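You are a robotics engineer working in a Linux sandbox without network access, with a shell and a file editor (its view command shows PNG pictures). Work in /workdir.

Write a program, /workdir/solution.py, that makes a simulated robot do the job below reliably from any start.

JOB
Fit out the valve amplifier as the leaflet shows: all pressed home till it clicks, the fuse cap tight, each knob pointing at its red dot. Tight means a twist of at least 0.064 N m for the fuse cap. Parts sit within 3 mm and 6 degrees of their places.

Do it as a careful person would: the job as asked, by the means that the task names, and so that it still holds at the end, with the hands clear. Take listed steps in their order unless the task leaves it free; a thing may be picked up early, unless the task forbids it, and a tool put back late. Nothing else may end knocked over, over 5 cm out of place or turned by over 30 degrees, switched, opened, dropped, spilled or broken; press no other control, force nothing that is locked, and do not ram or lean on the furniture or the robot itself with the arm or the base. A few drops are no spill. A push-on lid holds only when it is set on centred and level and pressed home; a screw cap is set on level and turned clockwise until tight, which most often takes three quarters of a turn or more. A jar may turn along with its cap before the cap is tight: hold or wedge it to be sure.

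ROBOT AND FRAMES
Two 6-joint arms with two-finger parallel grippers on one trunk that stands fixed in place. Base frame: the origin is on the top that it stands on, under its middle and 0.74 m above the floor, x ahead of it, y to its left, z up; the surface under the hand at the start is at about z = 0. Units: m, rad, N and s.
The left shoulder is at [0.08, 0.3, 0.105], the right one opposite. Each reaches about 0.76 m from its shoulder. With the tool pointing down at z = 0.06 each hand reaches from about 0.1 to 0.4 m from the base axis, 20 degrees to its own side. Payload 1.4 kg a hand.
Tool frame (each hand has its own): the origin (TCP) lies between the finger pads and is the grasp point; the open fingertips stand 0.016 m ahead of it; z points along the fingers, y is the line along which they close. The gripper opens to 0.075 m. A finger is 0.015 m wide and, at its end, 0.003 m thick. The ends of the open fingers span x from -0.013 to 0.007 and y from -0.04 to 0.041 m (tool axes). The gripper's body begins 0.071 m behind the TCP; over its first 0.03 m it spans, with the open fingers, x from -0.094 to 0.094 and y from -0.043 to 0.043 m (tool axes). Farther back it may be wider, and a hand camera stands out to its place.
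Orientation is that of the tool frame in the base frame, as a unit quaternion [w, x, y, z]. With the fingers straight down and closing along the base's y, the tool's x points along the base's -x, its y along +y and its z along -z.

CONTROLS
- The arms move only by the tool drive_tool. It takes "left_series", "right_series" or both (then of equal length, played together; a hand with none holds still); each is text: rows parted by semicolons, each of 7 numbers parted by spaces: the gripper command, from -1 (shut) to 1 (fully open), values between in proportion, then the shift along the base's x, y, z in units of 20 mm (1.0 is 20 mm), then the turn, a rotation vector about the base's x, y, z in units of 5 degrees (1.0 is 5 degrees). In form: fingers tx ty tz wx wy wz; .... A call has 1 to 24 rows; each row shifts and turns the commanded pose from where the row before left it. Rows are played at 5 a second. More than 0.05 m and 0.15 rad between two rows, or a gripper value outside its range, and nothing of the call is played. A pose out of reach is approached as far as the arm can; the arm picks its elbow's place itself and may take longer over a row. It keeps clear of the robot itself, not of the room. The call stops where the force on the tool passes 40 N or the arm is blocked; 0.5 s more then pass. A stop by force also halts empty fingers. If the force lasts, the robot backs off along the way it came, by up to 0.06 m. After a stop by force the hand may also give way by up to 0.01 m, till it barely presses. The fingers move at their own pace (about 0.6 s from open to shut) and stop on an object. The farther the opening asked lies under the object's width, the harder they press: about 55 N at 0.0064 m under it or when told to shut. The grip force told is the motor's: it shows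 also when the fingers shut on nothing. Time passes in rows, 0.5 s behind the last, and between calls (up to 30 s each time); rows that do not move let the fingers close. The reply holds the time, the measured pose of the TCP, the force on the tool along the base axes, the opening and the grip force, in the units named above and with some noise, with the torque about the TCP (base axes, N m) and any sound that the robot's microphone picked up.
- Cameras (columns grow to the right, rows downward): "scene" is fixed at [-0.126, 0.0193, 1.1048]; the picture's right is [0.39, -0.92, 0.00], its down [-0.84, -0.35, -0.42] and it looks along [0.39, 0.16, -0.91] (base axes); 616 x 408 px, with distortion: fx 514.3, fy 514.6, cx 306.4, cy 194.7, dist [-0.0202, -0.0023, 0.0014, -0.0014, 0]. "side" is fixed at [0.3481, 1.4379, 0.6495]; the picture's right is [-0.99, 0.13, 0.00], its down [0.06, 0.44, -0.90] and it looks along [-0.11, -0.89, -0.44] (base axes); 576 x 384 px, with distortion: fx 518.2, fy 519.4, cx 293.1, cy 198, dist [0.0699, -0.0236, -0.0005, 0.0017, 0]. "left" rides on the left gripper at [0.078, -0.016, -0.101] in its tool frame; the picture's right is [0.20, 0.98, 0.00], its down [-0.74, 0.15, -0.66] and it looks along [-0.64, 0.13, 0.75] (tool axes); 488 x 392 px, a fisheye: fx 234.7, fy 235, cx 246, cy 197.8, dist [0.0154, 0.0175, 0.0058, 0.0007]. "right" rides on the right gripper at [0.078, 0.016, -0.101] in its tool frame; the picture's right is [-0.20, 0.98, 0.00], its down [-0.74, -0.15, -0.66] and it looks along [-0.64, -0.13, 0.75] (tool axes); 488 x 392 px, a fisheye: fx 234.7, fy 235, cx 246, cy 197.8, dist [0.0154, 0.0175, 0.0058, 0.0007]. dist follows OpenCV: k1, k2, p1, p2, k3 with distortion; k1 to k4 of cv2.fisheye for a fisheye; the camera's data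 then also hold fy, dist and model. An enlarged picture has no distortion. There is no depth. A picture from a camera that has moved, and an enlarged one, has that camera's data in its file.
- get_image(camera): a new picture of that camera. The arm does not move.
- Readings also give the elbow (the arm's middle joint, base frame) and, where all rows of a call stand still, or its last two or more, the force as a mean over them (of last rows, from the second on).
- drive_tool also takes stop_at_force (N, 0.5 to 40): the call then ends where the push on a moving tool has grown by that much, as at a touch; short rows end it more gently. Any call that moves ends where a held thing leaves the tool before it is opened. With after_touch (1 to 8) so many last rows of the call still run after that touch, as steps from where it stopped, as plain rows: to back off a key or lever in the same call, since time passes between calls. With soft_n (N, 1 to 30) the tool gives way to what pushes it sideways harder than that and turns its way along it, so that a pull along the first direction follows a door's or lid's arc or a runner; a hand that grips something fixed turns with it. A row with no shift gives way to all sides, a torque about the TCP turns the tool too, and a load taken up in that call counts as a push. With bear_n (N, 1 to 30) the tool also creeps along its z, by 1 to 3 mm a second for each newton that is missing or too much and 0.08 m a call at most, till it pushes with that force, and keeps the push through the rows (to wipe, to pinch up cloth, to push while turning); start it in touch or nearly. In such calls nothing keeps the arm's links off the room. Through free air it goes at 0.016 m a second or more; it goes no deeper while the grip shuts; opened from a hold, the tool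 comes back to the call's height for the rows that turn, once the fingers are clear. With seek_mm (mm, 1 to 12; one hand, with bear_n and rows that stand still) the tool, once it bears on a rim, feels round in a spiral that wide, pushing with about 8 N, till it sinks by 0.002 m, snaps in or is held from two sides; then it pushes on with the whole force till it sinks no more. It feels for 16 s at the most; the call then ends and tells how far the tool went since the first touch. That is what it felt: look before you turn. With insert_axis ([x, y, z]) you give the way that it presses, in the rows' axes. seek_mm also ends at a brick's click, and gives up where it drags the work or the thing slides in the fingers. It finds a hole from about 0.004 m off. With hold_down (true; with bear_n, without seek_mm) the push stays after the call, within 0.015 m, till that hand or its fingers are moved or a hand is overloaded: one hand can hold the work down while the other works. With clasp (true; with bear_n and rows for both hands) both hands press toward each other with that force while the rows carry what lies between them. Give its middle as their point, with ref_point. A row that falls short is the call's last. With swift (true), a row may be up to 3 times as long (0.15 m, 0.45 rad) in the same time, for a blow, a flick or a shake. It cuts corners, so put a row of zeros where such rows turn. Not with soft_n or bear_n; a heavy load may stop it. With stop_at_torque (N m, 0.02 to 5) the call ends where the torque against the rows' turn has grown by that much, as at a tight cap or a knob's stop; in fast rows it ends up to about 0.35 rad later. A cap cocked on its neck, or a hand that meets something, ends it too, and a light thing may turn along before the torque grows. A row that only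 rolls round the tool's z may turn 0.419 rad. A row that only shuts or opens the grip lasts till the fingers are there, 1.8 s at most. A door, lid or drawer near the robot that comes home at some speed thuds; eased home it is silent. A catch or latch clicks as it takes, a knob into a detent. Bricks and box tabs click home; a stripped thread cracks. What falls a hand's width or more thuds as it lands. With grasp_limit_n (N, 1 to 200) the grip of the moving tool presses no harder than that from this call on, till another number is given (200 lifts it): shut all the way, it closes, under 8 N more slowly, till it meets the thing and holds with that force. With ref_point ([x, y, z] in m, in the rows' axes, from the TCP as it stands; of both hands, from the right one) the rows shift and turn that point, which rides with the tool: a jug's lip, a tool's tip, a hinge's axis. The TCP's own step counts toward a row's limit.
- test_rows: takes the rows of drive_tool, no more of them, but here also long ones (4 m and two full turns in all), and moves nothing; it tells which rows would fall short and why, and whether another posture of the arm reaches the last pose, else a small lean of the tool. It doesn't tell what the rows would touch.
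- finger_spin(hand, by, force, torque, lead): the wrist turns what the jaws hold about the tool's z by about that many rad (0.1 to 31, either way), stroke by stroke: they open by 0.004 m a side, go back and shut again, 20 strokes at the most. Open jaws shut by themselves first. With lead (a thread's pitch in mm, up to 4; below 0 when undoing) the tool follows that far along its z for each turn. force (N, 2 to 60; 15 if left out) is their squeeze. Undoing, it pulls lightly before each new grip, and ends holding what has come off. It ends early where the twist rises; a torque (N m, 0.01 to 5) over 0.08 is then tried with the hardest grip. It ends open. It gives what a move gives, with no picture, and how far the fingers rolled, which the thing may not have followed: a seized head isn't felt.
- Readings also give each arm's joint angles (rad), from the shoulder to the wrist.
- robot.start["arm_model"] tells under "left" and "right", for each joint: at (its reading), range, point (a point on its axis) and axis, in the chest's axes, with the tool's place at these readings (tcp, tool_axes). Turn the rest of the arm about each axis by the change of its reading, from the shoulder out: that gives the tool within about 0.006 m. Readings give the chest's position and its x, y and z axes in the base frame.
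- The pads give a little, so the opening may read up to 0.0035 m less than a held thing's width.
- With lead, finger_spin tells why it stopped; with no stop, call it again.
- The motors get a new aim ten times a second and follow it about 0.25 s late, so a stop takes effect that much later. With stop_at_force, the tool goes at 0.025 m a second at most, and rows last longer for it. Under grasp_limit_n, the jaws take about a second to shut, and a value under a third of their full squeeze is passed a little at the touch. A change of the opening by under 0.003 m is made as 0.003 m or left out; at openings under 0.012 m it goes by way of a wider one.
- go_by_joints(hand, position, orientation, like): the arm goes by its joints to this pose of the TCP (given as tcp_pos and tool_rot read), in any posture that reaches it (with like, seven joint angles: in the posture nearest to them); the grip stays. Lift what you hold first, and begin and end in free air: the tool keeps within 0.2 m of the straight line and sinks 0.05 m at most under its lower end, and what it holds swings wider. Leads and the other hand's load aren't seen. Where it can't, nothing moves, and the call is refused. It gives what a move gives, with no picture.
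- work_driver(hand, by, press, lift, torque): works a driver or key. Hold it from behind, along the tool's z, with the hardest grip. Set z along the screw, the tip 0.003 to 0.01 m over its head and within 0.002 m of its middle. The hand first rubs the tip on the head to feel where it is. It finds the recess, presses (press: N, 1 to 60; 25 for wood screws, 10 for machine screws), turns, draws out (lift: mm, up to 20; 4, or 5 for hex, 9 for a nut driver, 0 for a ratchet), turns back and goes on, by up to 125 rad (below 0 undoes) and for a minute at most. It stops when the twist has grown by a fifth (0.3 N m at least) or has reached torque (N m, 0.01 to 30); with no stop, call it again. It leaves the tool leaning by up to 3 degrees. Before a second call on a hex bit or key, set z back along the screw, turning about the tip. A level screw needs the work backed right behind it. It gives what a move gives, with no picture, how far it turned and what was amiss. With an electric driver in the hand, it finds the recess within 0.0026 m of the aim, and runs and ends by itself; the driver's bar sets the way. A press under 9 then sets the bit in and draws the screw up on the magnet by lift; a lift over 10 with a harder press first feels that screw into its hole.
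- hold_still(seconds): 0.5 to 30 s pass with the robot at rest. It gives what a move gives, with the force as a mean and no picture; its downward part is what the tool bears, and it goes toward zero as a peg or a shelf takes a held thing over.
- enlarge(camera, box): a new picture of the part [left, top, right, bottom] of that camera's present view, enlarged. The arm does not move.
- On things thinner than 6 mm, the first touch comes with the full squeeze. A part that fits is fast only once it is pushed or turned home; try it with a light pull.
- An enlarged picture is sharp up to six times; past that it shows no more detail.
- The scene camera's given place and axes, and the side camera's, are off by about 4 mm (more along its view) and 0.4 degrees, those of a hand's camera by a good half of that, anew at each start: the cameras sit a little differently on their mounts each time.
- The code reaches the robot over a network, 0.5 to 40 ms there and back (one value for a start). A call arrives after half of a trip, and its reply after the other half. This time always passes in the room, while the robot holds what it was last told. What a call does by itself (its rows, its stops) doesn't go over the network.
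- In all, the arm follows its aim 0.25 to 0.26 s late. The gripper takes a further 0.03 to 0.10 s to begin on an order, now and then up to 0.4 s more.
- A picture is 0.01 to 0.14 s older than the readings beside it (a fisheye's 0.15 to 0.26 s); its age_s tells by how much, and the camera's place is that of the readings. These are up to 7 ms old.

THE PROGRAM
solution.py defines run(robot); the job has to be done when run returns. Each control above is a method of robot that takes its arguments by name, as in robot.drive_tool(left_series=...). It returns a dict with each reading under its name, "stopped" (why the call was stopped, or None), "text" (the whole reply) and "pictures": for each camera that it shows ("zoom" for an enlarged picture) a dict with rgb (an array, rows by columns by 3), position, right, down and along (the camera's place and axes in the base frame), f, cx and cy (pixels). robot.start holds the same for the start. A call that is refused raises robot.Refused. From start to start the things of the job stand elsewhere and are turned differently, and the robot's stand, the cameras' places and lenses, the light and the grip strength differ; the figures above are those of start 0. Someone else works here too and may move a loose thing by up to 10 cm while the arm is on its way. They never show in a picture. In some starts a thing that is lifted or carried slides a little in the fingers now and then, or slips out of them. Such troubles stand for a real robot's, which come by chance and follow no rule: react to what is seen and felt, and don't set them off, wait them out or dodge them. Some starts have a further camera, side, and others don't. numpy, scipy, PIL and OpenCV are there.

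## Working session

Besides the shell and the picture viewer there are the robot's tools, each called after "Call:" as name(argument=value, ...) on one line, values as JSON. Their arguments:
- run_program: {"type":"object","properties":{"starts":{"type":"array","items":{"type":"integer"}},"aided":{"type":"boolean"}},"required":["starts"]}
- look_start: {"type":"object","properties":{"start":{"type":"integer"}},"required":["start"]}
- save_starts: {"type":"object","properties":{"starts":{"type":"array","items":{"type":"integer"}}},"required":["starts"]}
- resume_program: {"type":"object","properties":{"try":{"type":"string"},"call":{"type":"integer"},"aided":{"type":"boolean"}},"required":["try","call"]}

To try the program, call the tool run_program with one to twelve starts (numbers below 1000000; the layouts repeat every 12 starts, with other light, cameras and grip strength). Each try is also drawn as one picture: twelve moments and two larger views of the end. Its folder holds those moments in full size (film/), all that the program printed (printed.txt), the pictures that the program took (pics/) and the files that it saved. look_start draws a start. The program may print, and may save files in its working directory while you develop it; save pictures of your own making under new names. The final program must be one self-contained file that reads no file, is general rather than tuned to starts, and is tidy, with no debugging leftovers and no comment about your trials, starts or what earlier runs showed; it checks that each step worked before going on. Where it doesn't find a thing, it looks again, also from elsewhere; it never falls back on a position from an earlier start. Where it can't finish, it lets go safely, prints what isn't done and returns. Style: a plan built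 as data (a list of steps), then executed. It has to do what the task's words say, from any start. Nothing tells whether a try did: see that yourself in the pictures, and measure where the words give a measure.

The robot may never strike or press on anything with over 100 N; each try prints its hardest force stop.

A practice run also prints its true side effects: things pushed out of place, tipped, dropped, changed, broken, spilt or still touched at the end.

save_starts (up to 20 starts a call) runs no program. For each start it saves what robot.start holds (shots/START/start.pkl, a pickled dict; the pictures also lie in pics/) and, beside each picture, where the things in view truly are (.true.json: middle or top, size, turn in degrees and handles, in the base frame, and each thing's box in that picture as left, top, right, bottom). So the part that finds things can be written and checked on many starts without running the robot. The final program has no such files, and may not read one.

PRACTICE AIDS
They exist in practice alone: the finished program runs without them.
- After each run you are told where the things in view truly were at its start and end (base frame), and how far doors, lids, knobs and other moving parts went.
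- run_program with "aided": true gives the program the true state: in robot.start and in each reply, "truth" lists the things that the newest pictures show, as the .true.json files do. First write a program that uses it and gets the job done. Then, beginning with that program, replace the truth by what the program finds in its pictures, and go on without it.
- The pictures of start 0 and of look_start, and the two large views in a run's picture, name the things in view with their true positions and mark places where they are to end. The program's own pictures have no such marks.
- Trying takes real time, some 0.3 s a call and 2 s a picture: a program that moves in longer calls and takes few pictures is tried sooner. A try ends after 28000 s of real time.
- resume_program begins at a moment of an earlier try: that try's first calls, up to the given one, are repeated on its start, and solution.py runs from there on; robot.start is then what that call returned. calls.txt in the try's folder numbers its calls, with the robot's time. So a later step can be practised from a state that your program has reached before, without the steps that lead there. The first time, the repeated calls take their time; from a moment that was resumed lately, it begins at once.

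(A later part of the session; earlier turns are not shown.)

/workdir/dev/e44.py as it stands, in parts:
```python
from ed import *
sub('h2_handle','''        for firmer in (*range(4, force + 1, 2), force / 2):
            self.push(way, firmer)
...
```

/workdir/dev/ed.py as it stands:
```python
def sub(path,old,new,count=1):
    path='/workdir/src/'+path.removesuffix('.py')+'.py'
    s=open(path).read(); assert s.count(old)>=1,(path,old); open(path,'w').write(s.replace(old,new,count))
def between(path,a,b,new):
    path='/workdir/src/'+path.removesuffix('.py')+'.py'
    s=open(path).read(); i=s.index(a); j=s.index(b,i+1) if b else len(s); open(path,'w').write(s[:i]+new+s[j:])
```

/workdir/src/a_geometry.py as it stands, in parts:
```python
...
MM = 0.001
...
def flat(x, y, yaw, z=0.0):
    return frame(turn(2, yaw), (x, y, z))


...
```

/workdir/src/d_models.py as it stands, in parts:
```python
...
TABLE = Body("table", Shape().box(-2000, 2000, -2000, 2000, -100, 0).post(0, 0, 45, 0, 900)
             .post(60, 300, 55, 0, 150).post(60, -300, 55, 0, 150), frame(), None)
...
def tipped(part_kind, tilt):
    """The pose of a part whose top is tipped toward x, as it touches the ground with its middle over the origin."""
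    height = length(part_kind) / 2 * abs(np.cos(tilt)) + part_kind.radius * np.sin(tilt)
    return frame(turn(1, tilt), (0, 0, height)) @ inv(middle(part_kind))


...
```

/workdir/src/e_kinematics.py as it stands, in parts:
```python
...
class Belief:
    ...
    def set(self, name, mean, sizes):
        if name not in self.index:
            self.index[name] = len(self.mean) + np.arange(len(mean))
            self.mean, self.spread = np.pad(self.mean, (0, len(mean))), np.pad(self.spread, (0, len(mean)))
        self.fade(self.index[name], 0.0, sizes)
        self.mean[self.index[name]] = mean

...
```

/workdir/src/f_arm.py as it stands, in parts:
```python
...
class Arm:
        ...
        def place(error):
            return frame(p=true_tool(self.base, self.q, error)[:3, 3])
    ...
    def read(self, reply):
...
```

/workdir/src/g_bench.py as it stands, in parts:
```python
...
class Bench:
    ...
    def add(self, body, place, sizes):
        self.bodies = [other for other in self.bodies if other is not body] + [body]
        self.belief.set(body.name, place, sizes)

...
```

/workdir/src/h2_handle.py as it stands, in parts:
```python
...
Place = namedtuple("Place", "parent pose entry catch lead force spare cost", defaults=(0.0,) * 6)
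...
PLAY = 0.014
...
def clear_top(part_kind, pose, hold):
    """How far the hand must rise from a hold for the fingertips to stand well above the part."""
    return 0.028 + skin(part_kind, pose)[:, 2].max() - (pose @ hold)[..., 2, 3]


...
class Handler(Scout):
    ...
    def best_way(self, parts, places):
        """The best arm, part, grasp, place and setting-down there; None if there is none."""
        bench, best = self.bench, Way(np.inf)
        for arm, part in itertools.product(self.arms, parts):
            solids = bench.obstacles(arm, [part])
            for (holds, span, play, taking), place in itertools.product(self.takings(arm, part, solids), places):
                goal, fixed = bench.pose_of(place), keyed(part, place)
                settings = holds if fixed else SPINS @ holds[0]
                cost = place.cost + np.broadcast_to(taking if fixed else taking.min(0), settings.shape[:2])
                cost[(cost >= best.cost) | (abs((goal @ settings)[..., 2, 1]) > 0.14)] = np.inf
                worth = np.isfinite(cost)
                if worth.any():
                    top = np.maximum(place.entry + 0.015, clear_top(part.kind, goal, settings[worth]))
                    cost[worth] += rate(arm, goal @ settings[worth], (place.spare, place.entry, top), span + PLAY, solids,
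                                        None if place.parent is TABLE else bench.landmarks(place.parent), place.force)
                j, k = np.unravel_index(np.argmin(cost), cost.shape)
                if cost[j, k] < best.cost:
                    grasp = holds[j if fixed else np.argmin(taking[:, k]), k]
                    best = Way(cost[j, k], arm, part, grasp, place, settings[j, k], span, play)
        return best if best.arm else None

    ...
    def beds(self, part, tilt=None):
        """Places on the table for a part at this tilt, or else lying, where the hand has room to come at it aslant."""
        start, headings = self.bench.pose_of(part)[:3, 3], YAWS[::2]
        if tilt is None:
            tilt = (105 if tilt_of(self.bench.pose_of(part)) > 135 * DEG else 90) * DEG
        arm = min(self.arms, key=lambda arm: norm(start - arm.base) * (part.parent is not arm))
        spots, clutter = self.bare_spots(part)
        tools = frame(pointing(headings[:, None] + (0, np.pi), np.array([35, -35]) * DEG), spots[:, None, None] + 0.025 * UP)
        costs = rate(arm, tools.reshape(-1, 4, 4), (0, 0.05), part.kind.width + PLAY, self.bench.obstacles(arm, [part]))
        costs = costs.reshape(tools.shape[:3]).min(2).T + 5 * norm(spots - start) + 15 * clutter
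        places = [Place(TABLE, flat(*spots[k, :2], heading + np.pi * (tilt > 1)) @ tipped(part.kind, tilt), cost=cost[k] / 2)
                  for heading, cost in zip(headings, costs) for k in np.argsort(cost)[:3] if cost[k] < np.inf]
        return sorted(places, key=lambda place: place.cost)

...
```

```bash
cd /workdir; sed -n 498,600p runs/031_start127/printed.txt | cut -c1-220; echo ......; sed -n 1265,1335p runs/031_start127/printed.txt | cut -c1-220
```

```text
   !697 drive_tool ['heard: thud']
DROP at [333. 240. 186.] row 3 of 17
inner preamp valve: the held thing left the tool (harness)
 back_off() @698 t 939 cpu 294
    lose(preamp valve) @700 t 941 cpu 294
 look_over(valve block) @702 t 944 cpu 294
    vantage([0.24 0.35 0.02]) -> left
       fit#200 sight valve block @705 share 0.49 n 569 step [0.2 0.3 0.4] [-0.  -0.1 -0.4]
       fit#201 gauge preamp valve @706 share 0.57 n 267 step [ 0.3 -0.1 -0.1] [-0.1  0.2 -0. ]
    gauge(left, preamp valve) -> 1 [ 0.3 -0.1 -0.1] [-0.1  0.2 -0. ]
 hunt(preamp valve) @706 t 949 cpu 295
    vantage([0.41 0.3  0.01]) -> left
       fit#202 sight valve block @713 share 0.61 n 271 step [1.3 1.  0.6] [ 0.1 -0.1 -0.3]
    vantage([0.41 0.3  0.01]) -> left
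       fit#203 sight valve block @718 share 0.44 n 479 step [ 1.5 -0.1 -0.2] [ 0.2 -0.7 -0.4]
    vantage([0.41 0.3  0.01]) -> left
       fit#204 sight chassis @723 share 0.48 n 842 step [-0.5 -0.8 -0.5] [-0.3 -0.  -0.1]
    examine(preamp valve, [0.41 0.3  0.01]) -> score 0.35 at [391. 294.   9.] axis [0.99 0.12 0.  ]
 hunt(preamp valve) -> [412.6 296.7   8.7] tilt 90 TRUE off [ 0.4 -1.7  1.3] tilt 90
    choose() -> 
    choose() -> [left preamp valve cost 13.3 lean 90 play 14 on table [435. 302.] t90]
 take([left preamp valve cost 13.3 lean 90 play 14 on table [435. 302.] t90]) @724 t 986 cpu 346
       fit#205 sight valve block @728 share 0.54 n 170 step [0.  0.3 0.3] [-0.6 -0.2  0.1]
       fit#206 sight preamp valve 4 @728 share 0.47 n 478 step [-2.  -1.4 -0.1] [ 0.1 -1.  -0.1]
   see_loose(left, preamp valve) -> [412.7 295.5  10.7] tilt 89 TRUE off [ 0.3 -0.5 -0.7] tilt 90 tips [421.9 299.   91. ]
    choose() -> [left preamp valve cost 14.2 lean 89 play 14 on table [435. 302.] t90]
       fit#207 sight valve block @732 share 0.57 n 125 step [ 0.8 -0.3  0.6] [-0.2  0.   0.1]
       fit#208 sight preamp valve 4 @732 share 0.48 n 470 step [ 0.1 -0.1 -0.1] [-0.1 -0.1  0. ]
   see_loose(left, preamp valve) -> [412.6 295.4  10.7] tilt 89 TRUE off [ 0.4 -0.4 -0.7] tilt 90 tips [426.7 298.   39.6]
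       fit#209 sight valve block @739 share 0.62 n 123 step [0.3 0.2 0.9] [-0.3  0.  -0.1]
       fit#210 sight preamp valve 4 @739 share 0.48 n 468 step [-0.2  0.4  0. ] [ 0.  -0.  -0.1]
   see_loose(left, preamp valve) -> [412.6 296.   10.9] tilt 89 TRUE off [ 0.4 -1.  -0.9] tilt 90 tips [423.9 297.1  25.8]
      reach left @744 [ 0.5 -0.5  3.5] [-1.4 -0.  -1.5] [ 0.5 -0.4 -2.1] [-0.5 -0.4 -1.9] [ 0.2 -0.3 -0.2]
       fit#211 sight preamp valve 4 @747 share 0.43 n 468 step [-0.3  0.3 -0. ] [0.  0.2 0. ]
   see_loose(left, preamp valve) -> [412.6 296.   10.9] tilt 89 TRUE off [ 0.4 -1.  -0.9] tilt 90 tips [424.2 296.9   4.8]
 put_down(preamp valve) @754 t 1038 cpu 348
    choose() -> [left preamp valve cost 10.7 lean 89 play 14 on table [435. 302.] t90]
       fit#212 sight valve block @758 share 0.65 n 106 step [0.9 0.7 0.5] [-0.5 -0.5 -0.1]
       fit#213 watch preamp valve @758 share 0.38 n 416 step [-0.7 -0.   0.3] [-0.2  1.6  0. ]
       fit#214 watch preamp valve @758 share 0.38 n 416 step [-0.7 -0.   0.3] [-0.2  1.6  0. ]
       fit#215 watch preamp valve @758 share 0.39 n 416 step [-0.7 -0.   0.3] [-0.2  1.7  0. ]
   watch([left preamp valve cost 10.7 lean 89 play 14 on table [435. 302.] t90]) -> [-0.8  0.8 77. ] tilt [2.  0.5] yaw 0.2 inhand [-0.7 -0.   0.3] [-0.2  1.6  0. ] w 19.4
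    choose() -> [left preamp valve cost 10.7 lean 91 play 14 on table [435. 302.] t90]
       fit#216 watch preamp valve @762 share 0.40 n 416 step [-0.3 -0.1 -0.1] [-0.3  0.2  0. ]
       fit#217 watch preamp valve @762 share 0.40 n 416 step [-0.3 -0.1 -0.1] [-0.3  0.2  0. ]
       fit#218 watch preamp valve @762 share 0.40 n 416 step [-0.3 -0.1 -0.2] [-0.3  0.2  0. ]
   watch([left preamp valve cost 10.7 lean 91 play 14 on table [435. 302.] t90]) -> [ 1.8 -1.5 17.4] tilt [-0.1 -0.1] yaw 0.4 inhand [-0.3 -0.1 -0.1] [-0.1  0.2  0. ] w 19.4
       fit#219 watch preamp valve @769 share 0.39 n 416 step [-0.3 -0.1 -0.1] [-0.2 -0.  -0. ]
       fit#220 watch preamp valve @769 share 0.39 n 416 step [-0.3 -0.1 -0.1] [-0.2 -0.  -0. ]
       fit#221 watch preamp valve @769 share 0.39 n 416 step [-0.3 -0.1 -0.2] [-0.2 -0.  -0. ]
   watch([left preamp valve cost 10.7 lean 91 play 14 on table [435. 302.] t90]) -> [1.3 0.2 6.6] tilt [-0.2 -0.2] yaw -0.0 inhand [-0.6 -0.1 -0.3] [-0.1  0.2  0. ] w 19.4
     push 2 @772 [-0.9  0.1  1.2] tilt [0.1 0.1] yaw -0.2 F [1.38, -0.16, 1.78]
     push 2 @773 [-0.9  0.3  1.1] tilt [0.1 0.3] yaw -0.2 F [0.11, 0.04, 1.61]
     push 2.5 @774 [-0.9 -0.2  1.1] tilt [0.1 0.3] yaw -0.2 F [0.89, 0.01, 2.42]
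 hunt(preamp valve) @779 t 1060 cpu 349
    vantage([0.43 0.28 0.01]) -> left
       fit#222 sight valve block @786 share 0.54 n 478 step [ 1.1  1.  -0.3] [ 0.1 -0.2 -0.2]
    vantage([0.43 0.28 0.01]) -> left
    vantage([0.43 0.28 0.01]) -> left
       fit#223 sight chassis @796 share 0.54 n 671 step [ 0.2 -1.4 -1.2] [-0.2 -0.1  0.2]
    examine(preamp valve, [0.43 0.28 0.01]) -> score 0.32 at [435. 301.  10.] axis [ 0.01 -1.   -0.01]
 hunt(preamp valve) -> [435.8 279.2  10. ] tilt 91 TRUE off [-0.8  0.8  0. ] tilt 90
    choose() -> [left preamp valve cost 7.3 lean 56 play 14 on valve block]
 take([left preamp valve cost 7.3 lean 56 play 14 on valve block]) @798 t 1096 cpu 382
       fit#224 sight valve block @802 share 0.51 n 303 step [-0.8 -0.6  0.5] [-0.2  0.4 -0.2]
       fit#225 sight preamp valve 4 @802 share 0.45 n 454 step [ 0.6 -1.4 -0.9] [ 0.4 -1.8  0. ]
   see_loose(left, preamp valve) -> [434.3 280.1  10.1] tilt 89 TRUE off [ 0.7 -0.1 -0.1] tilt 90 tips [444.5 269.3  94.5]
    choose() -> [left preamp valve cost 7.1 lean 54 play 14 on valve block]
       fit#226 sight valve block @806 share 0.54 n 201 step [-1.1  0.4  1.8] [-0.3  0.4 -0.5]
       fit#227 sight preamp valve 4 @806 share 0.47 n 544 step [-0.6 -0.2 -0.3] [-0.3 -0.4  0.1]
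   see_loose(left, preamp valve) -> [434.2 280.5  10.6] tilt 88 TRUE off [ 0.8 -0.5 -0.6] tilt 90 tips [434.  273.5  40. ]
       fit#228 sight valve block @810 share 0.47 n 162 step [0.3 0.5 0.3] [ 0.   0.2 -0.1]
       fit#229 sight preamp valve 4 @810 share 0.45 n 594 step [-0.  -0.1 -0.3] [0.1 0.  0. ]
   see_loose(left, preamp valve) -> [434.  280.9  10.6] tilt 88 TRUE off [ 1.  -0.9 -0.6] tilt 90 tips [433.4 274.1  28.7]
   !811 drive_tool ['the left forearm leant on something, up to 12 N', 'stopped in row 2 (left hand): the arm was blocked (forearm on something outside); the commanded pose is now the measured one']
inner preamp valve: the left arm was stopped: stopped in row 2 (left hand): the arm was blocked (forearm on something outside); the commanded pose is now the measured one
 back_off() @811 t 1136 cpu 384
    choose() -> [left preamp valve cost 11.1 lean 53 play 14 on valve block]
 take([left preamp valve cost 11.1 lean 53 play 14 on valve block]) @815 t 1143 cpu 385
       fit#230 sight valve block @819 share 0.54 n 322 step [ 0.1 -0.4 -0.8] [0.1 0.2 0. ]
       fit#231 sight preamp valve 4 @819 share 0.42 n 526 step [-0.2  0.3  0.6] [0.2 0.1 0. ]
   see_loose(left, preamp valve) -> [434.3 280.4  10.9] tilt 88 TRUE off [ 0.7 -0.4 -0.9] tilt 90 tips [442.2 269.9  94.9]
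    choose() -> [left preamp valve cost 11.1 lean 53 play 14 on valve block]
       fit#232 sight valve block @823 share 0.52 n 216 step [-1.   0.3  1.8] [-0.4  0.4 -0.3]
       fit#233 sight preamp valve 4 @823 share 0.44 n 596 step [ 0.1 -0.2 -0.5] [-0.2 -0.1 -0. ]
   see_loose(left, preamp valve) -> [434.2 280.9  11. ] tilt 88 TRUE off [ 0.8 -0.9 -1. ] tilt 90 tips [434.5 273.8  43.9]
       fit#234 sight valve block @829 share 0.52 n 160 step [0.8 0.3 0.8] [-0.1  0.   0.2]
       fit#235 sight preamp valve 4 @829 share 0.45 n 596 step [ 0.2 -0.3  0.1] [ 0.2  0.  -0. ]
   see_loose(left, preamp valve) -> [433.8 280.8  10.8] tilt 88 TRUE off [ 1.2 -0.8 -0.8] tilt 90 tips [434.  273.9  28.7]
   !830 drive_tool ['the left forearm leant on something, up to 6 N']
   !831 drive_tool ['the left forearm leant on something, up to 4 N']
   !832 drive_tool ['the left forearm leant on something, up to 9 N']
   !833 drive_tool ['the left forearm leant on something, up to 5 N']
      reach left @837 [ 2.7 -2.2  9.4] [ 1.3 -0.   1.4] [-1.5  0.6 -1.8] [-1.1  0.7 -2. ] [-0.1 -0.2 -2.4] [-0.2 -0.4 -2.3] [-1.1  0.7 -2.2] [-0.5  0.5 -0.9]
       fit#236 sight valve block @840 share 0.54 n 112 step [-0.4 -0.2 -0.1] [ 0.  -0.1  0.1]
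       fit#237 sight preamp valve 4 @840 share 0.43 n 590 step [-0.5  0.4  0.4] [0.3 0.2 0. ]
   see_loose(left, preamp valve) -> [433.8 280.5  10.8] tilt 88 TRUE off [ 1.2 -0.5 -0.8] tilt 90 tips [433.1 273.7   6.4]
 put_down(preamp valve) @846 t 1165 cpu 387
    choose() -> [left preamp valve cost 2.6 lean 53 play 14 on valve block]
       fit#238 sight valve block @850 share 0.79 n 81 step [0.3 0.9 0.3] [ 0.3 -0.2  0.2]
       fit#239 watch preamp valve @850 share 0.32 n 528 step [ 0.7  0.3 -0.3] [ 0.1 -0.1  0. ]
       fit#240 watch preamp valve @850 share 0.32 n 528 step [ 0.7  0.3 -0.3] [ 0.1 -0.1  0. ]
       fit#241 watch preamp valve @850 share 0.32 n 528 step [ 0.7  0.3 -0.4] [ 0.1 -0.1  0.1]
......
     push 4 @1755 [-0.3 -0.5 -0.8] tilt [-0.1  0.1] yaw -59.7 F [0.3, 0.68, 5.54]
       fit#523 sight chassis @1764 share 0.59 n 549 step [ 0.4  0.9 -1. ] [ 0.3 -0.3  0. ]
       fit#524 gauge fuse cap @1764 share 0.53 n 212 step [-0.3 -0.1  0.4] [-0.6  0.1  0. ]
    gauge(right, fuse cap) -> 1 [-0.3 -0.1  0.4] [-0.6  0.1  0. ]
   inspect([right fuse cap cost 3.8 lean 29 play 14 on chassis]) ->  TRUE [ 0.2 -0.1] z 0 tilt 0 yaw -117
carry_out(tightening the fuse cap) @1764 t 2324 cpu 637
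 wrench() -> [left fuse cap cost 1.3 lean 0 play 0 on chassis]
       fit#525 sight chassis @1772 share 0.66 n 598 step [-0.7  0.3 -0.2] [0.  0.2 0.1]
       fit#526 sight chassis @1775 share 0.62 n 574 step [-0.3  0.3 -0.2] [ 0.1 -0.1 -0. ]
       fit#527 sight chassis @1780 share 0.62 n 571 step [ 0.3 -0.3 -0.1] [0.1 0.  0. ]
    mean_torque(6) -> 0.005
       fit#528 sight chassis @1792 share 0.62 n 534 step [ 0.3 -0.2 -0. ] [0.1 0.1 0.2]
    mean_torque(6) -> 0.01667
       fit#529 sight chassis @1810 share 0.62 n 535 step [ 0.2  0.  -0.2] [0.1 0.  0.2]
    mean_torque(6) -> 0.01
       fit#530 sight chassis @1827 share 0.62 n 540 step [-0.4  0.5  0.1] [0.1 0.  0.1]
    mean_torque(6) -> -0.01
       fit#531 sight chassis @1845 share 0.63 n 540 step [ 0.1 -0.3  0.1] [0.1 0.  0.2]
    mean_torque(6) -> 0.02167
       fit#532 sight chassis @1863 share 0.63 n 543 step [-0.4  0.4 -0. ] [0.1 0.1 0.1]
    mean_torque(6) -> 0.03167
       fit#533 sight chassis @1879 share 0.61 n 529 step [ 0.6 -1.5  0.6] [-0.   0.1  0.3]
    mean_torque(6) -> 0.008333
       fit#534 sight chassis @1897 share 0.62 n 540 step [ 0.1 -0.3 -0.2] [0.  0.1 0.2]
    mean_torque(6) -> 0.03167
       fit#535 sight chassis @1914 share 0.62 n 539 step [-1.   0.2 -0. ] [0.1 0.  0.3]
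    mean_torque(6) -> 1.156e-18
       fit#536 sight chassis @1932 share 0.61 n 537 step [ 0.2 -0.4  0.6] [-0.2 -0.   0.2]
    mean_torque(6) -> 0.01833
       fit#537 sight chassis @1948 share 0.62 n 538 step [ 0.4 -0.3 -0. ] [0.1 0.  0.2]
    mean_torque(6) -> 0.05
       fit#538 sight chassis @1964 share 0.62 n 541 step [ 0.2 -0.2 -0.2] [0.2 0.1 0.2]
    mean_torque(6) -> -0.003333
       fit#539 sight chassis @1982 share 0.63 n 539 step [ 0.3 -0.1  0.3] [0.1 0.1 0.2]
    mean_torque(6) -> 0.02833
       fit#540 sight chassis @1999 share 0.60 n 534 step [ 0.4 -0.3 -0.5] [0.2 0.  0.2]
    mean_torque(6) -> 0.02167
       fit#541 sight chassis @2017 share 0.61 n 533 step [ 0.1 -0.3 -0.3] [-0.  -0.   0.1]
    mean_torque(6) -> 0.04167
       fit#542 sight chassis @2035 share 0.61 n 539 step [-0.   0.2  0.2] [0.1 0.  0.1]
    mean_torque(6) -> 0.2017
       fit#543 sight chassis @2052 share 0.60 n 537 step [ 0.2 -0.6 -0.3] [0.1 0.  0.2]
    mean_torque(6) -> -0.01667
    mean_torque(6) -> -0.035
    mean_torque(6) -> -0.09833
    mean_torque(6) -> -0.08167
    mean_torque(6) -> -0.02167
    mean_torque(6) -> -0.06667
    mean_torque(6) -> 0.01167
    mean_torque(6) -> 0.05833
       fit#544 sight chassis @2117 share 0.62 n 537 step [ 0.7  0.  -0. ] [0.1 0.1 0.2]
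   !2123 drive_tool ['stopped in row 1 (left hand): the held thing left the tool; the commanded pose is now the measured one']
tightening the fuse cap: the left arm was stopped: stopped in row 1 (left hand): the held thing left the tool; the commanded pose is now the measured one
 back_off() @2123 t 2744 cpu 644
 wrench() -> [left fuse cap cost 2.1 lean 0 play 0 on chassis]
       fit#545 sight chassis @2130 share 0.66 n 495 step [ 0.3 -0.3 -0.8] [ 0.  -0.1  0.2]
       fit#546 sight chassis @2133 share 0.64 n 392 step [-0.4 -0.1 -0.1] [-0.  -0.1  0.1]
       fit#547 sight chassis @2138 share 0.63 n 390 step [-0.7  0.7  0.1] [ 0.1 -0.  -0.2]
    mean_torque(6) -> -0.006667
       fit#548 sight chassis @2151 share 0.63 n 383 step [ 0.3 -0.1 -0.4] [ 0.2 -0.2  0.1]
    mean_torque(6) -> 0.1433
       fit#549 sight chassis @2168 share 0.62 n 377 step [0.2 0.3 1.1] [0.3 0.2 0.1]
    mean_torque(6) -> 0.09833
carry_out(pilot lens) @2184 t 2812 cpu 646
    choose() -> [left pilot lens cost 7.5 lean 30 play 14 on chassis]
    choose() -> [right pilot lens cost 13.5 lean 0 play 14 on parts board]
 take([left pilot lens cost 7.5 lean 30 play 14 on chassis]) @2187 t 2820 cpu 648
       fit#550 sight parts board @2193 share 0.63 n 919 step [-0.7  1.6  2.6] [ 0.3 -0.4  0.2]
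       fit#551 sight pilot lens 9 @2193 share 0.58 n 140 step [-0.  -0.1 -0. ] [-0.  0. -0.]
   see_loose(left, pilot lens) -> [ 280.5 -196.6   28.5] tilt 0 TRUE off [-0.5 -0.4  0.5] tilt 0 tips [ 282.7 -201.5   73.7]
    choose() -> [left pilot lens cost 7.8 lean 30 play 14 on chassis]
```

```bash
cd /workdir; sed -n 1181,1232p runs/031_start130/printed.txt | cut -c1-220; tail -22 runs/031_start130/printed.txt | cut -c1-200
```

```text
fuse: the held thing left the tool (harness)
 back_off() @1772 t 2691 cpu 966
    lose(fuse) @1774 t 2693 cpu 966
 look_over(parts board) @1776 t 2695 cpu 966
    vantage([0.32 0.   0.02]) -> right
       fit#471 sight parts board @1782 share 0.65 n 1164 step [-1.3 -0.8 -0.5] [-0.   0.4  0.1]
       fit#472 gauge fuse cap @1783 share 0.79 n 104 step [0.6 0.  1.3] [-0.5 -0.2 -0. ]
    gauge(right, fuse cap) -> 1 [0.6 0.  1.3] [-0.5 -0.2 -0. ]
       fit#473 gauge pilot lens @1784 share 0.83 n 77 step [0.3 0.3 0.1] [-0.4 -0.1 -0. ]
    gauge(right, pilot lens) -> 1 [0.3 0.3 0.1] [-0.4 -0.1 -0. ]
       fit#474 gauge knob @1785 share 0.82 n 191 step [0.3 0.2 0.2] [-0.1  0.  -0.3]
    gauge(right, knob) -> 1 [0.3 0.2 0.2] [-0.1  0.  -0.3]
       fit#475 gauge knob @1786 share 0.80 n 198 step [0.4 0.1 0.7] [-0.1 -0.2 -0.7]
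    gauge(right, knob) -> 1 [0.4 0.1 0.7] [-0.1 -0.2 -0.7]
       fit#476 gauge knob @1787 share 0.80 n 198 step [0.6 0.1 0.7] [ 0.2 -0.4 -0.2]
    gauge(right, knob) -> 1 [0.6 0.1 0.7] [ 0.2 -0.4 -0.2]
 hunt(fuse) @1787 t 2710 cpu 968
    vantage([0.41 0.21 0.  ]) -> left
       fit#477 sight chassis @1794 share 0.51 n 783 step [-0.1 -0.2 -0.2] [ 0.3  0.2 -0.2]
    vantage([0.41 0.21 0.  ]) -> left
       fit#478 sight chassis @1800 share 0.49 n 387 step [-0.6  1.3  1.3] [ 0.3  0.1 -0.1]
    vantage([0.41 0.21 0.  ]) -> left
       fit#479 sight chassis @1804 share 0.38 n 662 step [ 0.9  0.7 -1.6] [-0.1  0.4  0.3]
    examine(fuse, [0.41 0.21 0.  ]) -> score 0.33 at [410. 192.   5.] axis [ 0.63  0.78 -0.01]
 hunt(fuse) -> [420.1 204.4   3.2] tilt 90 TRUE off [-2.1 -3.4 -0.2] tilt 90
    choose() -> 
    choose() -> [left fuse cost 23.3 lean 65 play 14 on table [392. 644.] t90]
 take([left fuse cost 23.3 lean 65 play 14 on table [392. 644.] t90]) @1805 t 2750 cpu 1011
       fit#480 sight chassis @1809 share 0.36 n 729 step [-0.2 -0.3 -0. ] [ 0.   0.2 -0.1]
       fit#481 sight fuse 7 @1809 share 0.51 n 232 step [ 0.3 -0.8 -0.5] [ 0.1 -0.5 -0. ]
   see_loose(left, fuse) -> [419.8 205.3   3.1] tilt 90 TRUE off [-1.8 -4.3 -0.1] tilt 90 tips [416.7 199.4  75.9]
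    choose() -> [left fuse cost 23.3 lean 65 play 14 on table [392. 644.] t90]
       fit#482 sight chassis @1813 share 0.37 n 667 step [-0.7  0.3  0.6] [ 0.3 -0.3  0.1]
       fit#483 sight fuse 7 @1813 share 0.51 n 232 step [-0.7  0.7  0.5] [ 0.  -0.2  0.1]
   see_loose(left, fuse) -> [420.1 204.6   3.8] tilt 89 TRUE off [-2.1 -3.6 -0.8] tilt 90 tips [414.3 199.2  28.7]
       fit#484 sight fuse 7 @1820 share 0.50 n 230 step [-0.5  0.6  1.5] [-0.  -0.2  0. ]
   see_loose(left, fuse) -> [419.7 203.8   4.1] tilt 89 TRUE off [-1.7 -2.8 -1.1] tilt 90 tips [416.  200.4  11.9]
       fit#485 sight fuse 7 @1827 share 0.55 n 230 step [-0.2  0.1  1.1] [-0.1 -0.1  0. ]
   see_loose(left, fuse) -> [419.4 203.4   4.3] tilt 89 TRUE off [-1.4 -2.4 -1.3] tilt 90 tips [415.6 198.8   7.2]
 put_down(fuse) @1833 t 2801 cpu 1013
    choose() -> 
fuse: the fuse can't be set down as it is held
 back_off() @1833 t 2801 cpu 1016
 put_down(fuse) @1836 t 2810 cpu 1016
    choose() -> 
fuse: the fuse can't be set down as it is held
 back_off() @1836 t 2810 cpu 1018
 put_down(fuse) @1839 t 2818 cpu 1018
    choose() -> 
fuse: the fuse can't be set down as it is held
 back_off() @1839 t 2818 cpu 1021
 put_down(fuse) @1841 t 2823 cpu 1021
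fuse: the fuse can't be set down as it is held
 back_off() @1857 t 2863 cpu 1046
 put_down(fuse) @1859 t 2869 cpu 1046
    choose() -> 
fuse: the fuse can't be set down as it is held
 back_off() @1859 t 2869 cpu 1048
 put_down(fuse) @1861 t 2873 cpu 1048
    choose() -> 
fuse: the fuse can't be set down as it is held
 back_off() @1861 t 2873 cpu 1051
 put_down(fuse) @1863 t 2878 cpu 1051
    choose() -> 
the fuse can't be set down as it is held
 back_off() @1863 t 2878 cpu 1053
 put_down(fuse) @1865 t 2883 cpu 1053
    choose() -> 
the fuse can't be set down as it is held
 back_off() @1865 t 2883 cpu 1056
    lose(fuse) @1870 t 2896 cpu 1056
Not done: fuse, fuse cap, tightening the fuse cap, pilot lens, left knob, middle knob, right knob
END calls 1873 t 2906.4 cpu 1056
........................................................................................................................................................................................................
```

```bash
cd /workdir; cp -r src /tmp/src_bak6; cd dev; python - <<'E'
from ed import *
sub('h2_handle',"(place.spare, place.entry, top), span + PLAY, solids,","lifts, span + PLAY, solids,")
sub('h2_handle',"""clear_top(part.kind, goal, settings[worth]))
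""","""clear_top(part.kind, goal, settings[worth]))
                    lifts = (place.spare, max(place.spare, place.entry), top)
""")
sub('h2_handle',"""        places = [Place(TABLE, flat(*spots[k, :2], heading + np.pi * (tilt > 1)) @ tipped(part.kind, tilt), cost=cost[k] / 2)
""","""        places = [Place(TABLE, flat(*spots[k, :2], heading + np.pi * (tilt > 1)) @ tipped(part.kind, tilt),
                        spare=3 * MM, cost=cost[k] / 2)
""")
E
cd ..; cat src/[a-y]*.py > /tmp/s.py; awk 'length>120{print FILENAME": "FNR": "length}' src/*.py | wc -l;  awk 'length>120{print FILENAME": "FNR": "length": "$0}' src/*.py; python -m pyflakes /tmp/s.py 2>&1 | head; python - <<'E'
import ast,re,collections
s=open('/tmp/s.py').read(); t=ast.parse(s)
names=set()
for n in ast.walk(t):
    if isinstance(n,(ast.FunctionDef,ast.ClassDef)): names.add(n.name)
for n in t.body:
    if isinstance(n,ast.Assign):
        for x in ast.walk(n.targets[0]):
            if isinstance(x,ast.Name): names.add(x.id)
for n in ast.walk(t):
    if isinstance(n,ast.Attribute) and isinstance(n.ctx,ast.Store): names.add(n.attr)
cnt=collections.Counter()
for n in ast.walk(t):
    if isinstance(n,ast.Name) and isinstance(n.ctx,ast.Load): cnt[n.id]+=1
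    if isinstance(n,ast.Attribute) and isinstance(n.ctx,ast.Load): cnt[n.attr]+=1
print([n for n in names if not cnt[n]])
for f in ast.walk(t):
    if isinstance(f,ast.FunctionDef):
        st={n.id for n in ast.walk(f) if isinstance(n,ast.Name) and isinstance(n.ctx,ast.Store)}|{a.arg for a in f.args.args}
        ld={n.id for n in ast.walk(f) if isinstance(n,ast.Name) and isinstance(n.ctx,ast.Load)}
        if st-ld-{'_','self'}: print(f.name,st-ld-{'_','self'})
E
```

```text
21
src/d_models.py: 92: 123:     [(15.8, 0), (15.8, 17.8), (0, 17.8)], [(14.64, 17.8), (18.65, 47.7), (13.2, 61.2), (13.2, 71.8), (9.3, 79.5), (0, 82)],
src/e_kinematics.py: 3: 123: LINKS = [((0, 0, 0), 2), ((0.02, 0, 0), 1), ((0, 0, 0.264), 1), ((-0.06, 0, 0.245), 1), ((0, 0, 0.074), 0), ((0, 0, 0), 2)]
src/g_bench.py: 31: 125:         self.move(part, Body(f"{part.kind.name} {self.parts.index(part)}", Shape(), shift(-x, -y, -z) @ pose, None), frame())
src/g_bench.py: 130: 121:         views = [(outlook(arm, arm.tool[None], self.landmarks(body))[0] - norm(self.pose(body)[:3, 3] - arm.tool[:3, 3]),
src/h1_find.py: 160: 127:                     pose = fit_shape([close], shape, back @ place @ flat(0, 0, quarter * np.pi / 2) @ rest, LOOSE, covers).pose
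src/h1_find.py: 161: 125:                     best = max(best, Find(likeness(close, shape, pose, covers), view, close, pose, rest), key=lambda f: f[0])
src/h1_find.py: 236: 123:         """The spots that look changed to the scene camera, and the one under the part's last pose: the likeliest first."""
src/h1_find.py: 264: 123:         guesses = [guess for guess in distinct(guesses, part_kind, 150) if self.bench.room(part_kind, guess.pose) > -0.008]
src/h2_handle.py: 44: 125:     """The sets of the tool's poses on a part that are worth trying. Within a column they differ by a spin about its axis."""
src/h2_handle.py: 46: 131:         return [Grasps(top_holds(part_kind), part_kind.width, PLAY, 0), Grasps(top_holds(part_kind), part_kind.width, PLAY / 2, 6)]
src/h2_handle.py: 178: 121:         arm.opening, part.span, top = way.span + way.play, way.span, clear_top(part.kind, bench.pose_of(part), way.grasp)
src/h2_handle.py: 251: 122:         if self.offset(way)[2] > way.place.catch + 0.012 or way.arm.reach(self.aim(way, way.place.catch + 0.003)) > 0.005:
src/h2_handle.py: 316: 123:                     places += [Place(body, pose @ flat(0, 0, yaw), depth, depth, lead=MM, spare=depth / 4) for yaw in yaws]
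src/h2_handle.py: 330: 122:         """Places where a part can stand on its way to a goal. A fallen one with a flat foot rights itself from a tilt."""
src/h2_handle.py: 351: 125:         tools = frame(pointing(headings[:, None] + (0, np.pi), np.array([35, -35]) * DEG), spots[:, None, None] + 0.025 * UP)
src/h2_handle.py: 363: 126:         lengths = list(itertools.takewhile(lambda far: bench.room(part.kind, shift(*far * way) @ pose, [part]) > 0.7 * radius,
src/h2_handle.py: 365: 136:         behind = np.r_[centre[:2], max(points[:, 2].min() + 0.004, centre[2] - 0.008)] + (((points - centre) @ way).min() - 0.012) * way
src/h2_handle.py: 367: 124:         tools = np.concatenate([tips_at(behind + side * np.cross(UP, way), R) for side in (0, -0.5 * radius, 0.5 * radius)])
src/h2_handle.py: 372: 129:                 costs[good] = np.maximum(costs[good], rate(arm, shift(*(far + 0.008) * way) @ tools[good], (0, 0.03), 0, others))
src/i_work.py: 185: 121:             self.fetch([part for part in self.bench.parts if part.kind is step.kind and not part.steps_done], step.place)
src/i_work.py: 236: 126:         free = np.minimum(clearances(arm, postures, self.outline(arm), self.bench.obstacles(arm)).min(1), slack(postures)) > 0
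python3.13: No module named pyflakes
['__getitem__', 'wrap', 'run']
```

View /workdir/runs/031_start127/film.png

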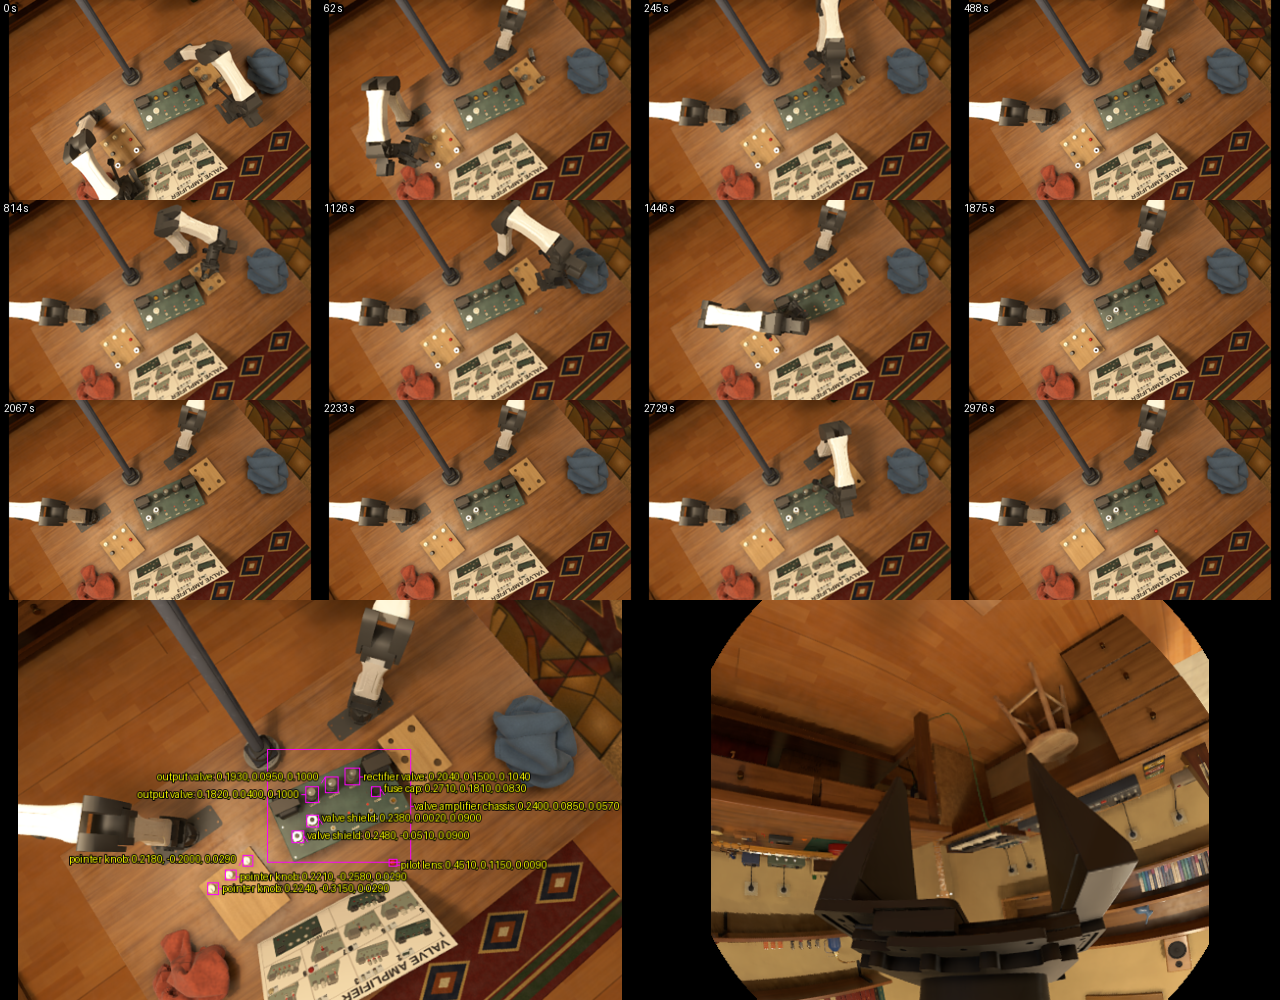

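```bash
cd /workdir; grep -lE "leant|blocked" runs/*/printed.txt; echo; grep -hE "leant|blocked" runs/02[5-9]*/printed.txt runs/03*/printed.txt | cut -c1-160 | head -20; ls runs | sed 's/_start.*//' | uniq -c | tail -12; cat dev/ed.py; grep -n "wrap(" src/*.py dev/hooks.py dev/drop.py | head
```

```text
runs/025_start60/printed.txt
runs/031_start127/printed.txt
runs/031_start128/printed.txt

   !770 drive_tool ['left hand out of reach, approached as far as the arm can: row 2 (row 2: joint 4 at its end (1 is at the shoulder); short by 0.007 m and 0.0
middle output valve: the left arm was stopped: stopped in row 3 (left hand): the arm was blocked (hand on something outside); the commanded pose is now the meas
   !811 drive_tool ['the left forearm leant on something, up to 12 N', 'stopped in row 2 (left hand): the arm was blocked (forearm on something outside); the co
inner preamp valve: the left arm was stopped: stopped in row 2 (left hand): the arm was blocked (forearm on something outside); the commanded pose is now the me
   !830 drive_tool ['the left forearm leant on something, up to 6 N']
   !831 drive_tool ['the left forearm leant on something, up to 4 N']
   !832 drive_tool ['the left forearm leant on something, up to 9 N']
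   !833 drive_tool ['the left forearm leant on something, up to 5 N']
   !382 drive_tool ['the left forearm leant on something, up to 8 N']
   !383 drive_tool ['the left forearm leant on something, up to 10 N']
   !384 drive_tool ['the left forearm leant on something, up to 8 N']
   !385 drive_tool ['the left forearm leant on something, up to 8 N']
   !386 drive_tool ['the left forearm leant on something, up to 9 N']
   !387 drive_tool ['the left forearm leant on something, up to 9 N']
   !388 drive_tool ['the left forearm leant on something, up to 9 N']
     12 020
      2 021
      3 022
      1 023
     12 024
      2 025
      6 026
      3 027
      4 028
     12 029
     12 030
      6 031
def sub(path,old,new,count=1):
    path='/workdir/src/'+path.removesuffix('.py')+'.py'
    s=open(path).read(); assert s.count(old)>=1,(path,old); open(path,'w').write(s.replace(old,new,count))
def between(path,a,b,new):
    path='/workdir/src/'+path.removesuffix('.py')+'.py'
    s=open(path).read(); i=s.index(a); j=s.index(b,i+1) if b else len(s); open(path,'w').write(s[:i]+new+s[j:])
src/a_geometry.py:97:def wrap(angle):
dev/hooks.py:65:                if norm(p[:2])<20: out+=f" TRUE {p[:2].round(1)} z {t['foot_top_z'][0]/MM-C[2,3]/MM-way.part.kind.low/MM:.0f} tilt {t['tilt']} yaw {wrap(t['yaw']*DEG-yaw_of(C))/DEG:.0f}"
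```

```bash
cd /workdir; n=$(grep -n "leant" runs/031_start128/printed.txt | head -1 | cut -d: -f1); sed -n "$((n-28)),$((n+22))p" runs/031_start128/printed.txt | cut -c1-200; sed -n 375,392p runs/031_start128/calls.txt | cut -c1-160; ls runs/031_start128/film
```

```text
       fit#101 sight output valve 0 @339 share 0.49 n 722 step [-0.1 -0.  -0.1] [ 0.  0. -0.]
   see_loose(left, output valve) -> [243.7  67.5  72.2] tilt 91 TRUE off [ 1.3 -0.5 -0.2] tilt 91 tips [229.   79.  107.4]
       fit#102 sight chassis @346 share 0.64 n 1061 step [0.2 0.2 0.1] [ 0.1 -0.1 -0. ]
       fit#103 sight output valve 0 @346 share 0.50 n 720 step [ 0.   0.1 -0. ] [0. 0. 0.]
   see_loose(left, output valve) -> [243.7  67.4  72.2] tilt 91 TRUE off [ 1.3 -0.4 -0.2] tilt 91 tips [229.7  80.1  95.4]
       fit#104 sight chassis @353 share 0.62 n 746 step [-0.6 -0.   0.1] [ 0. -0.  0.]
       fit#105 sight output valve 0 @353 share 0.56 n 690 step [0.  0.1 0. ] [0. 0. 0.]
   see_loose(left, output valve) -> [243.6  67.4  72.2] tilt 91 TRUE off [ 1.4 -0.4 -0.2] tilt 91 tips [229.6  80.   69.4]
 put_down(output valve) @361 t 597 cpu 145
    choose() -> [left output valve cost 2.3 lean 61 play 14 on valve block]
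       fit#106 sight valve block @365 share 0.62 n 428 step [-1.2  0.1  1.5] [-0.3  0.5 -0.1]
       fit#107 watch output valve @365 share 0.54 n 564 step [-0.3 -0.2 -0.6] [-0.3 -0.1  0. ]
       fit#108 watch output valve @365 share 0.54 n 564 step [-0.3 -0.2 -0.6] [-0.3 -0.1  0. ]
       fit#109 watch output valve @365 share 0.54 n 566 step [-0.3 -0.2 -0.6] [-0.3 -0.1  0. ]
   watch([left output valve cost 2.3 lean 61 play 14 on valve block]) -> [ 3.4 -7.  82.8] tilt [-2.9 -0.7] yaw 135.3 inhand [-0.3 -0.2 -0.6] [-0.3 -0.1  0. ] w 28.5
    choose() -> [left output valve cost 2.3 lean 61 play 14 on valve block]
       fit#110 sight valve block @369 share 0.55 n 1078 step [1.3 0.4 0.7] [ 0.3 -0.  -0.4]
       fit#111 watch output valve @369 share 0.57 n 564 step [ 0.1 -0.1  0. ] [-0.2 -0.1  0. ]
       fit#112 watch output valve @369 share 0.57 n 564 step [ 0.1 -0.1  0. ] [-0.2 -0.1  0. ]
       fit#113 watch output valve @369 share 0.57 n 564 step [ 0.1 -0.1  0. ] [-0.2 -0.1  0. ]
   watch([left output valve cost 2.3 lean 61 play 14 on valve block]) -> [-1.8  1.3 26.5] tilt [0.2 0.5] yaw 135.5 inhand [0.1 0.  0. ] [ 0. -0.  0.] w 28.5
       fit#114 sight valve block @376 share 0.55 n 1101 step [ 0.  -0.2  0.2] [-0.   0.   0.2]
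       fit#115 watch output valve @376 share 0.54 n 566 step [ 0.1 -0.1 -0.1] [-0.2 -0.1  0. ]
       fit#116 watch output valve @376 share 0.54 n 566 step [ 0.1 -0.1 -0.1] [-0.2 -0.1  0. ]
       fit#117 watch output valve @376 share 0.54 n 566 step [ 0.1 -0.1 -0.1] [-0.2 -0.1  0. ]
   watch([left output valve cost 2.3 lean 61 play 14 on valve block]) -> [ 0.4  0.3 15.2] tilt [0.1 0.1] yaw 134.9 inhand [ 0.1  0.  -0.1] [ 0.  -0.   0.1] w 28.5
     push 2 @380 [-1.2 -1.9  8.9] tilt [-1.   0.3] yaw 135.6 F [-0.34, 1.31, 0.6]
     push 2 @381 [-0.4 -1.3  5.1] tilt [-0.9  0.2] yaw 135.8 F [-0.6, 0.33, 0.48]
   !382 drive_tool ['the left forearm leant on something, up to 8 N']
     push 2 @382 [-0.5 -1.1  3.9] tilt [-1.   0.4] yaw 135.7 F [-0.37, -0.24, 0.73]
   !383 drive_tool ['the left forearm leant on something, up to 10 N']
     push 2 @383 [-0.4 -1.   3.8] tilt [-1.   0.4] yaw 135.6 F [-0.38, -0.05, 1.03]
   !384 drive_tool ['the left forearm leant on something, up to 8 N']
     push 2.5 @384 [-0.8 -1.4  1.7] tilt [-1.4  0.2] yaw 135.4 F [-0.34, 0.11, 0.83]
   !385 drive_tool ['the left forearm leant on something, up to 8 N']
     push 2 @385 [-0.5 -1.6  0.7] tilt [-1.6  0.3] yaw 135.3 F [-0.5, -0.24, 0.58]
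   !386 drive_tool ['the left forearm leant on something, up to 9 N']
     push 2 @386 [-0.2 -1.4  0.5] tilt [-1.5  0.4] yaw 135.2 F [-0.8, -0.87, 1.63]
   !387 drive_tool ['the left forearm leant on something, up to 9 N']
     push 2.5 @387 [-0.1 -1.6  0.4] tilt [-1.6  0.4] yaw 135.1 F [-0.46, 0.38, 2.11]
   !388 drive_tool ['the left forearm leant on something, up to 9 N']
    choose() -> [left output valve cost 1.8 lean 20 play 14 on chassis]
 take([left output valve cost 1.8 lean 20 play 14 on chassis]) @392 t 629 cpu 148
       fit#118 sight valve block @396 share 0.53 n 1065 step [-2.   1.4  0.2] [0.1 0.2 0.4]
       fit#119 sight output valve 0 @396 share 0.52 n 494 step [-1.   0.8  0. ] [ 0.  0. -0.]
   see_loose(left, output valve) -> [261.2 316.   52.8] tilt 0 TRUE off [ 1.8  0.  -0.8] tilt 0 tips [272.1 314.  170.1]
    choose() -> [left output valve cost 2.4 lean 20 play 14 on chassis]
       fit#120 sight valve block @401 share 0.52 n 909 step [-0.1  2.1 -0.2] [0.4 0.  0.3]
       fit#121 sight output valve 0 @401 share 0.59 n 680 step [0.1 0.2 0. ] [-0. -0. -0.]
   see_loose(left, output valve) -> [261.4 315.9  52.8] tilt 0 TRUE off [ 1.6  0.1 -0.8] tilt 0 tips [265.6 313.9 110.4]
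       fit#122 sight valve block @408 share 0.53 n 892 step [-0.4  0.4 -0. ] [ 0.  -0.1  0.2]
375 611.2 s get_image
376 611.2 s enlarge
377 612.8 s drive_tool
378 613.5 s drive_tool
379 614.3 s drive_tool
380 615.6 s drive_tool
381 616.8 s drive_tool
382 617.9 s drive_tool
383 619.1 s drive_tool
384 620.2 s drive_tool
385 621.4 s drive_tool
386 622.5 s drive_tool
387 623.6 s drive_tool
388 625.0 s drive_tool
389 626.1 s drive_tool
390 627.3 s drive_tool
391 628.0 s drive_tool
392 629.4 s drive_tool
00_0s.png
01_144s.png
02_370s.png
03_855s.png
04_1439s.png
05_1836s.png
06_2312s.png
07_2627s.png
08_3203s.png
09_3907s.png
10_4091s.png
11_4445s.png
```

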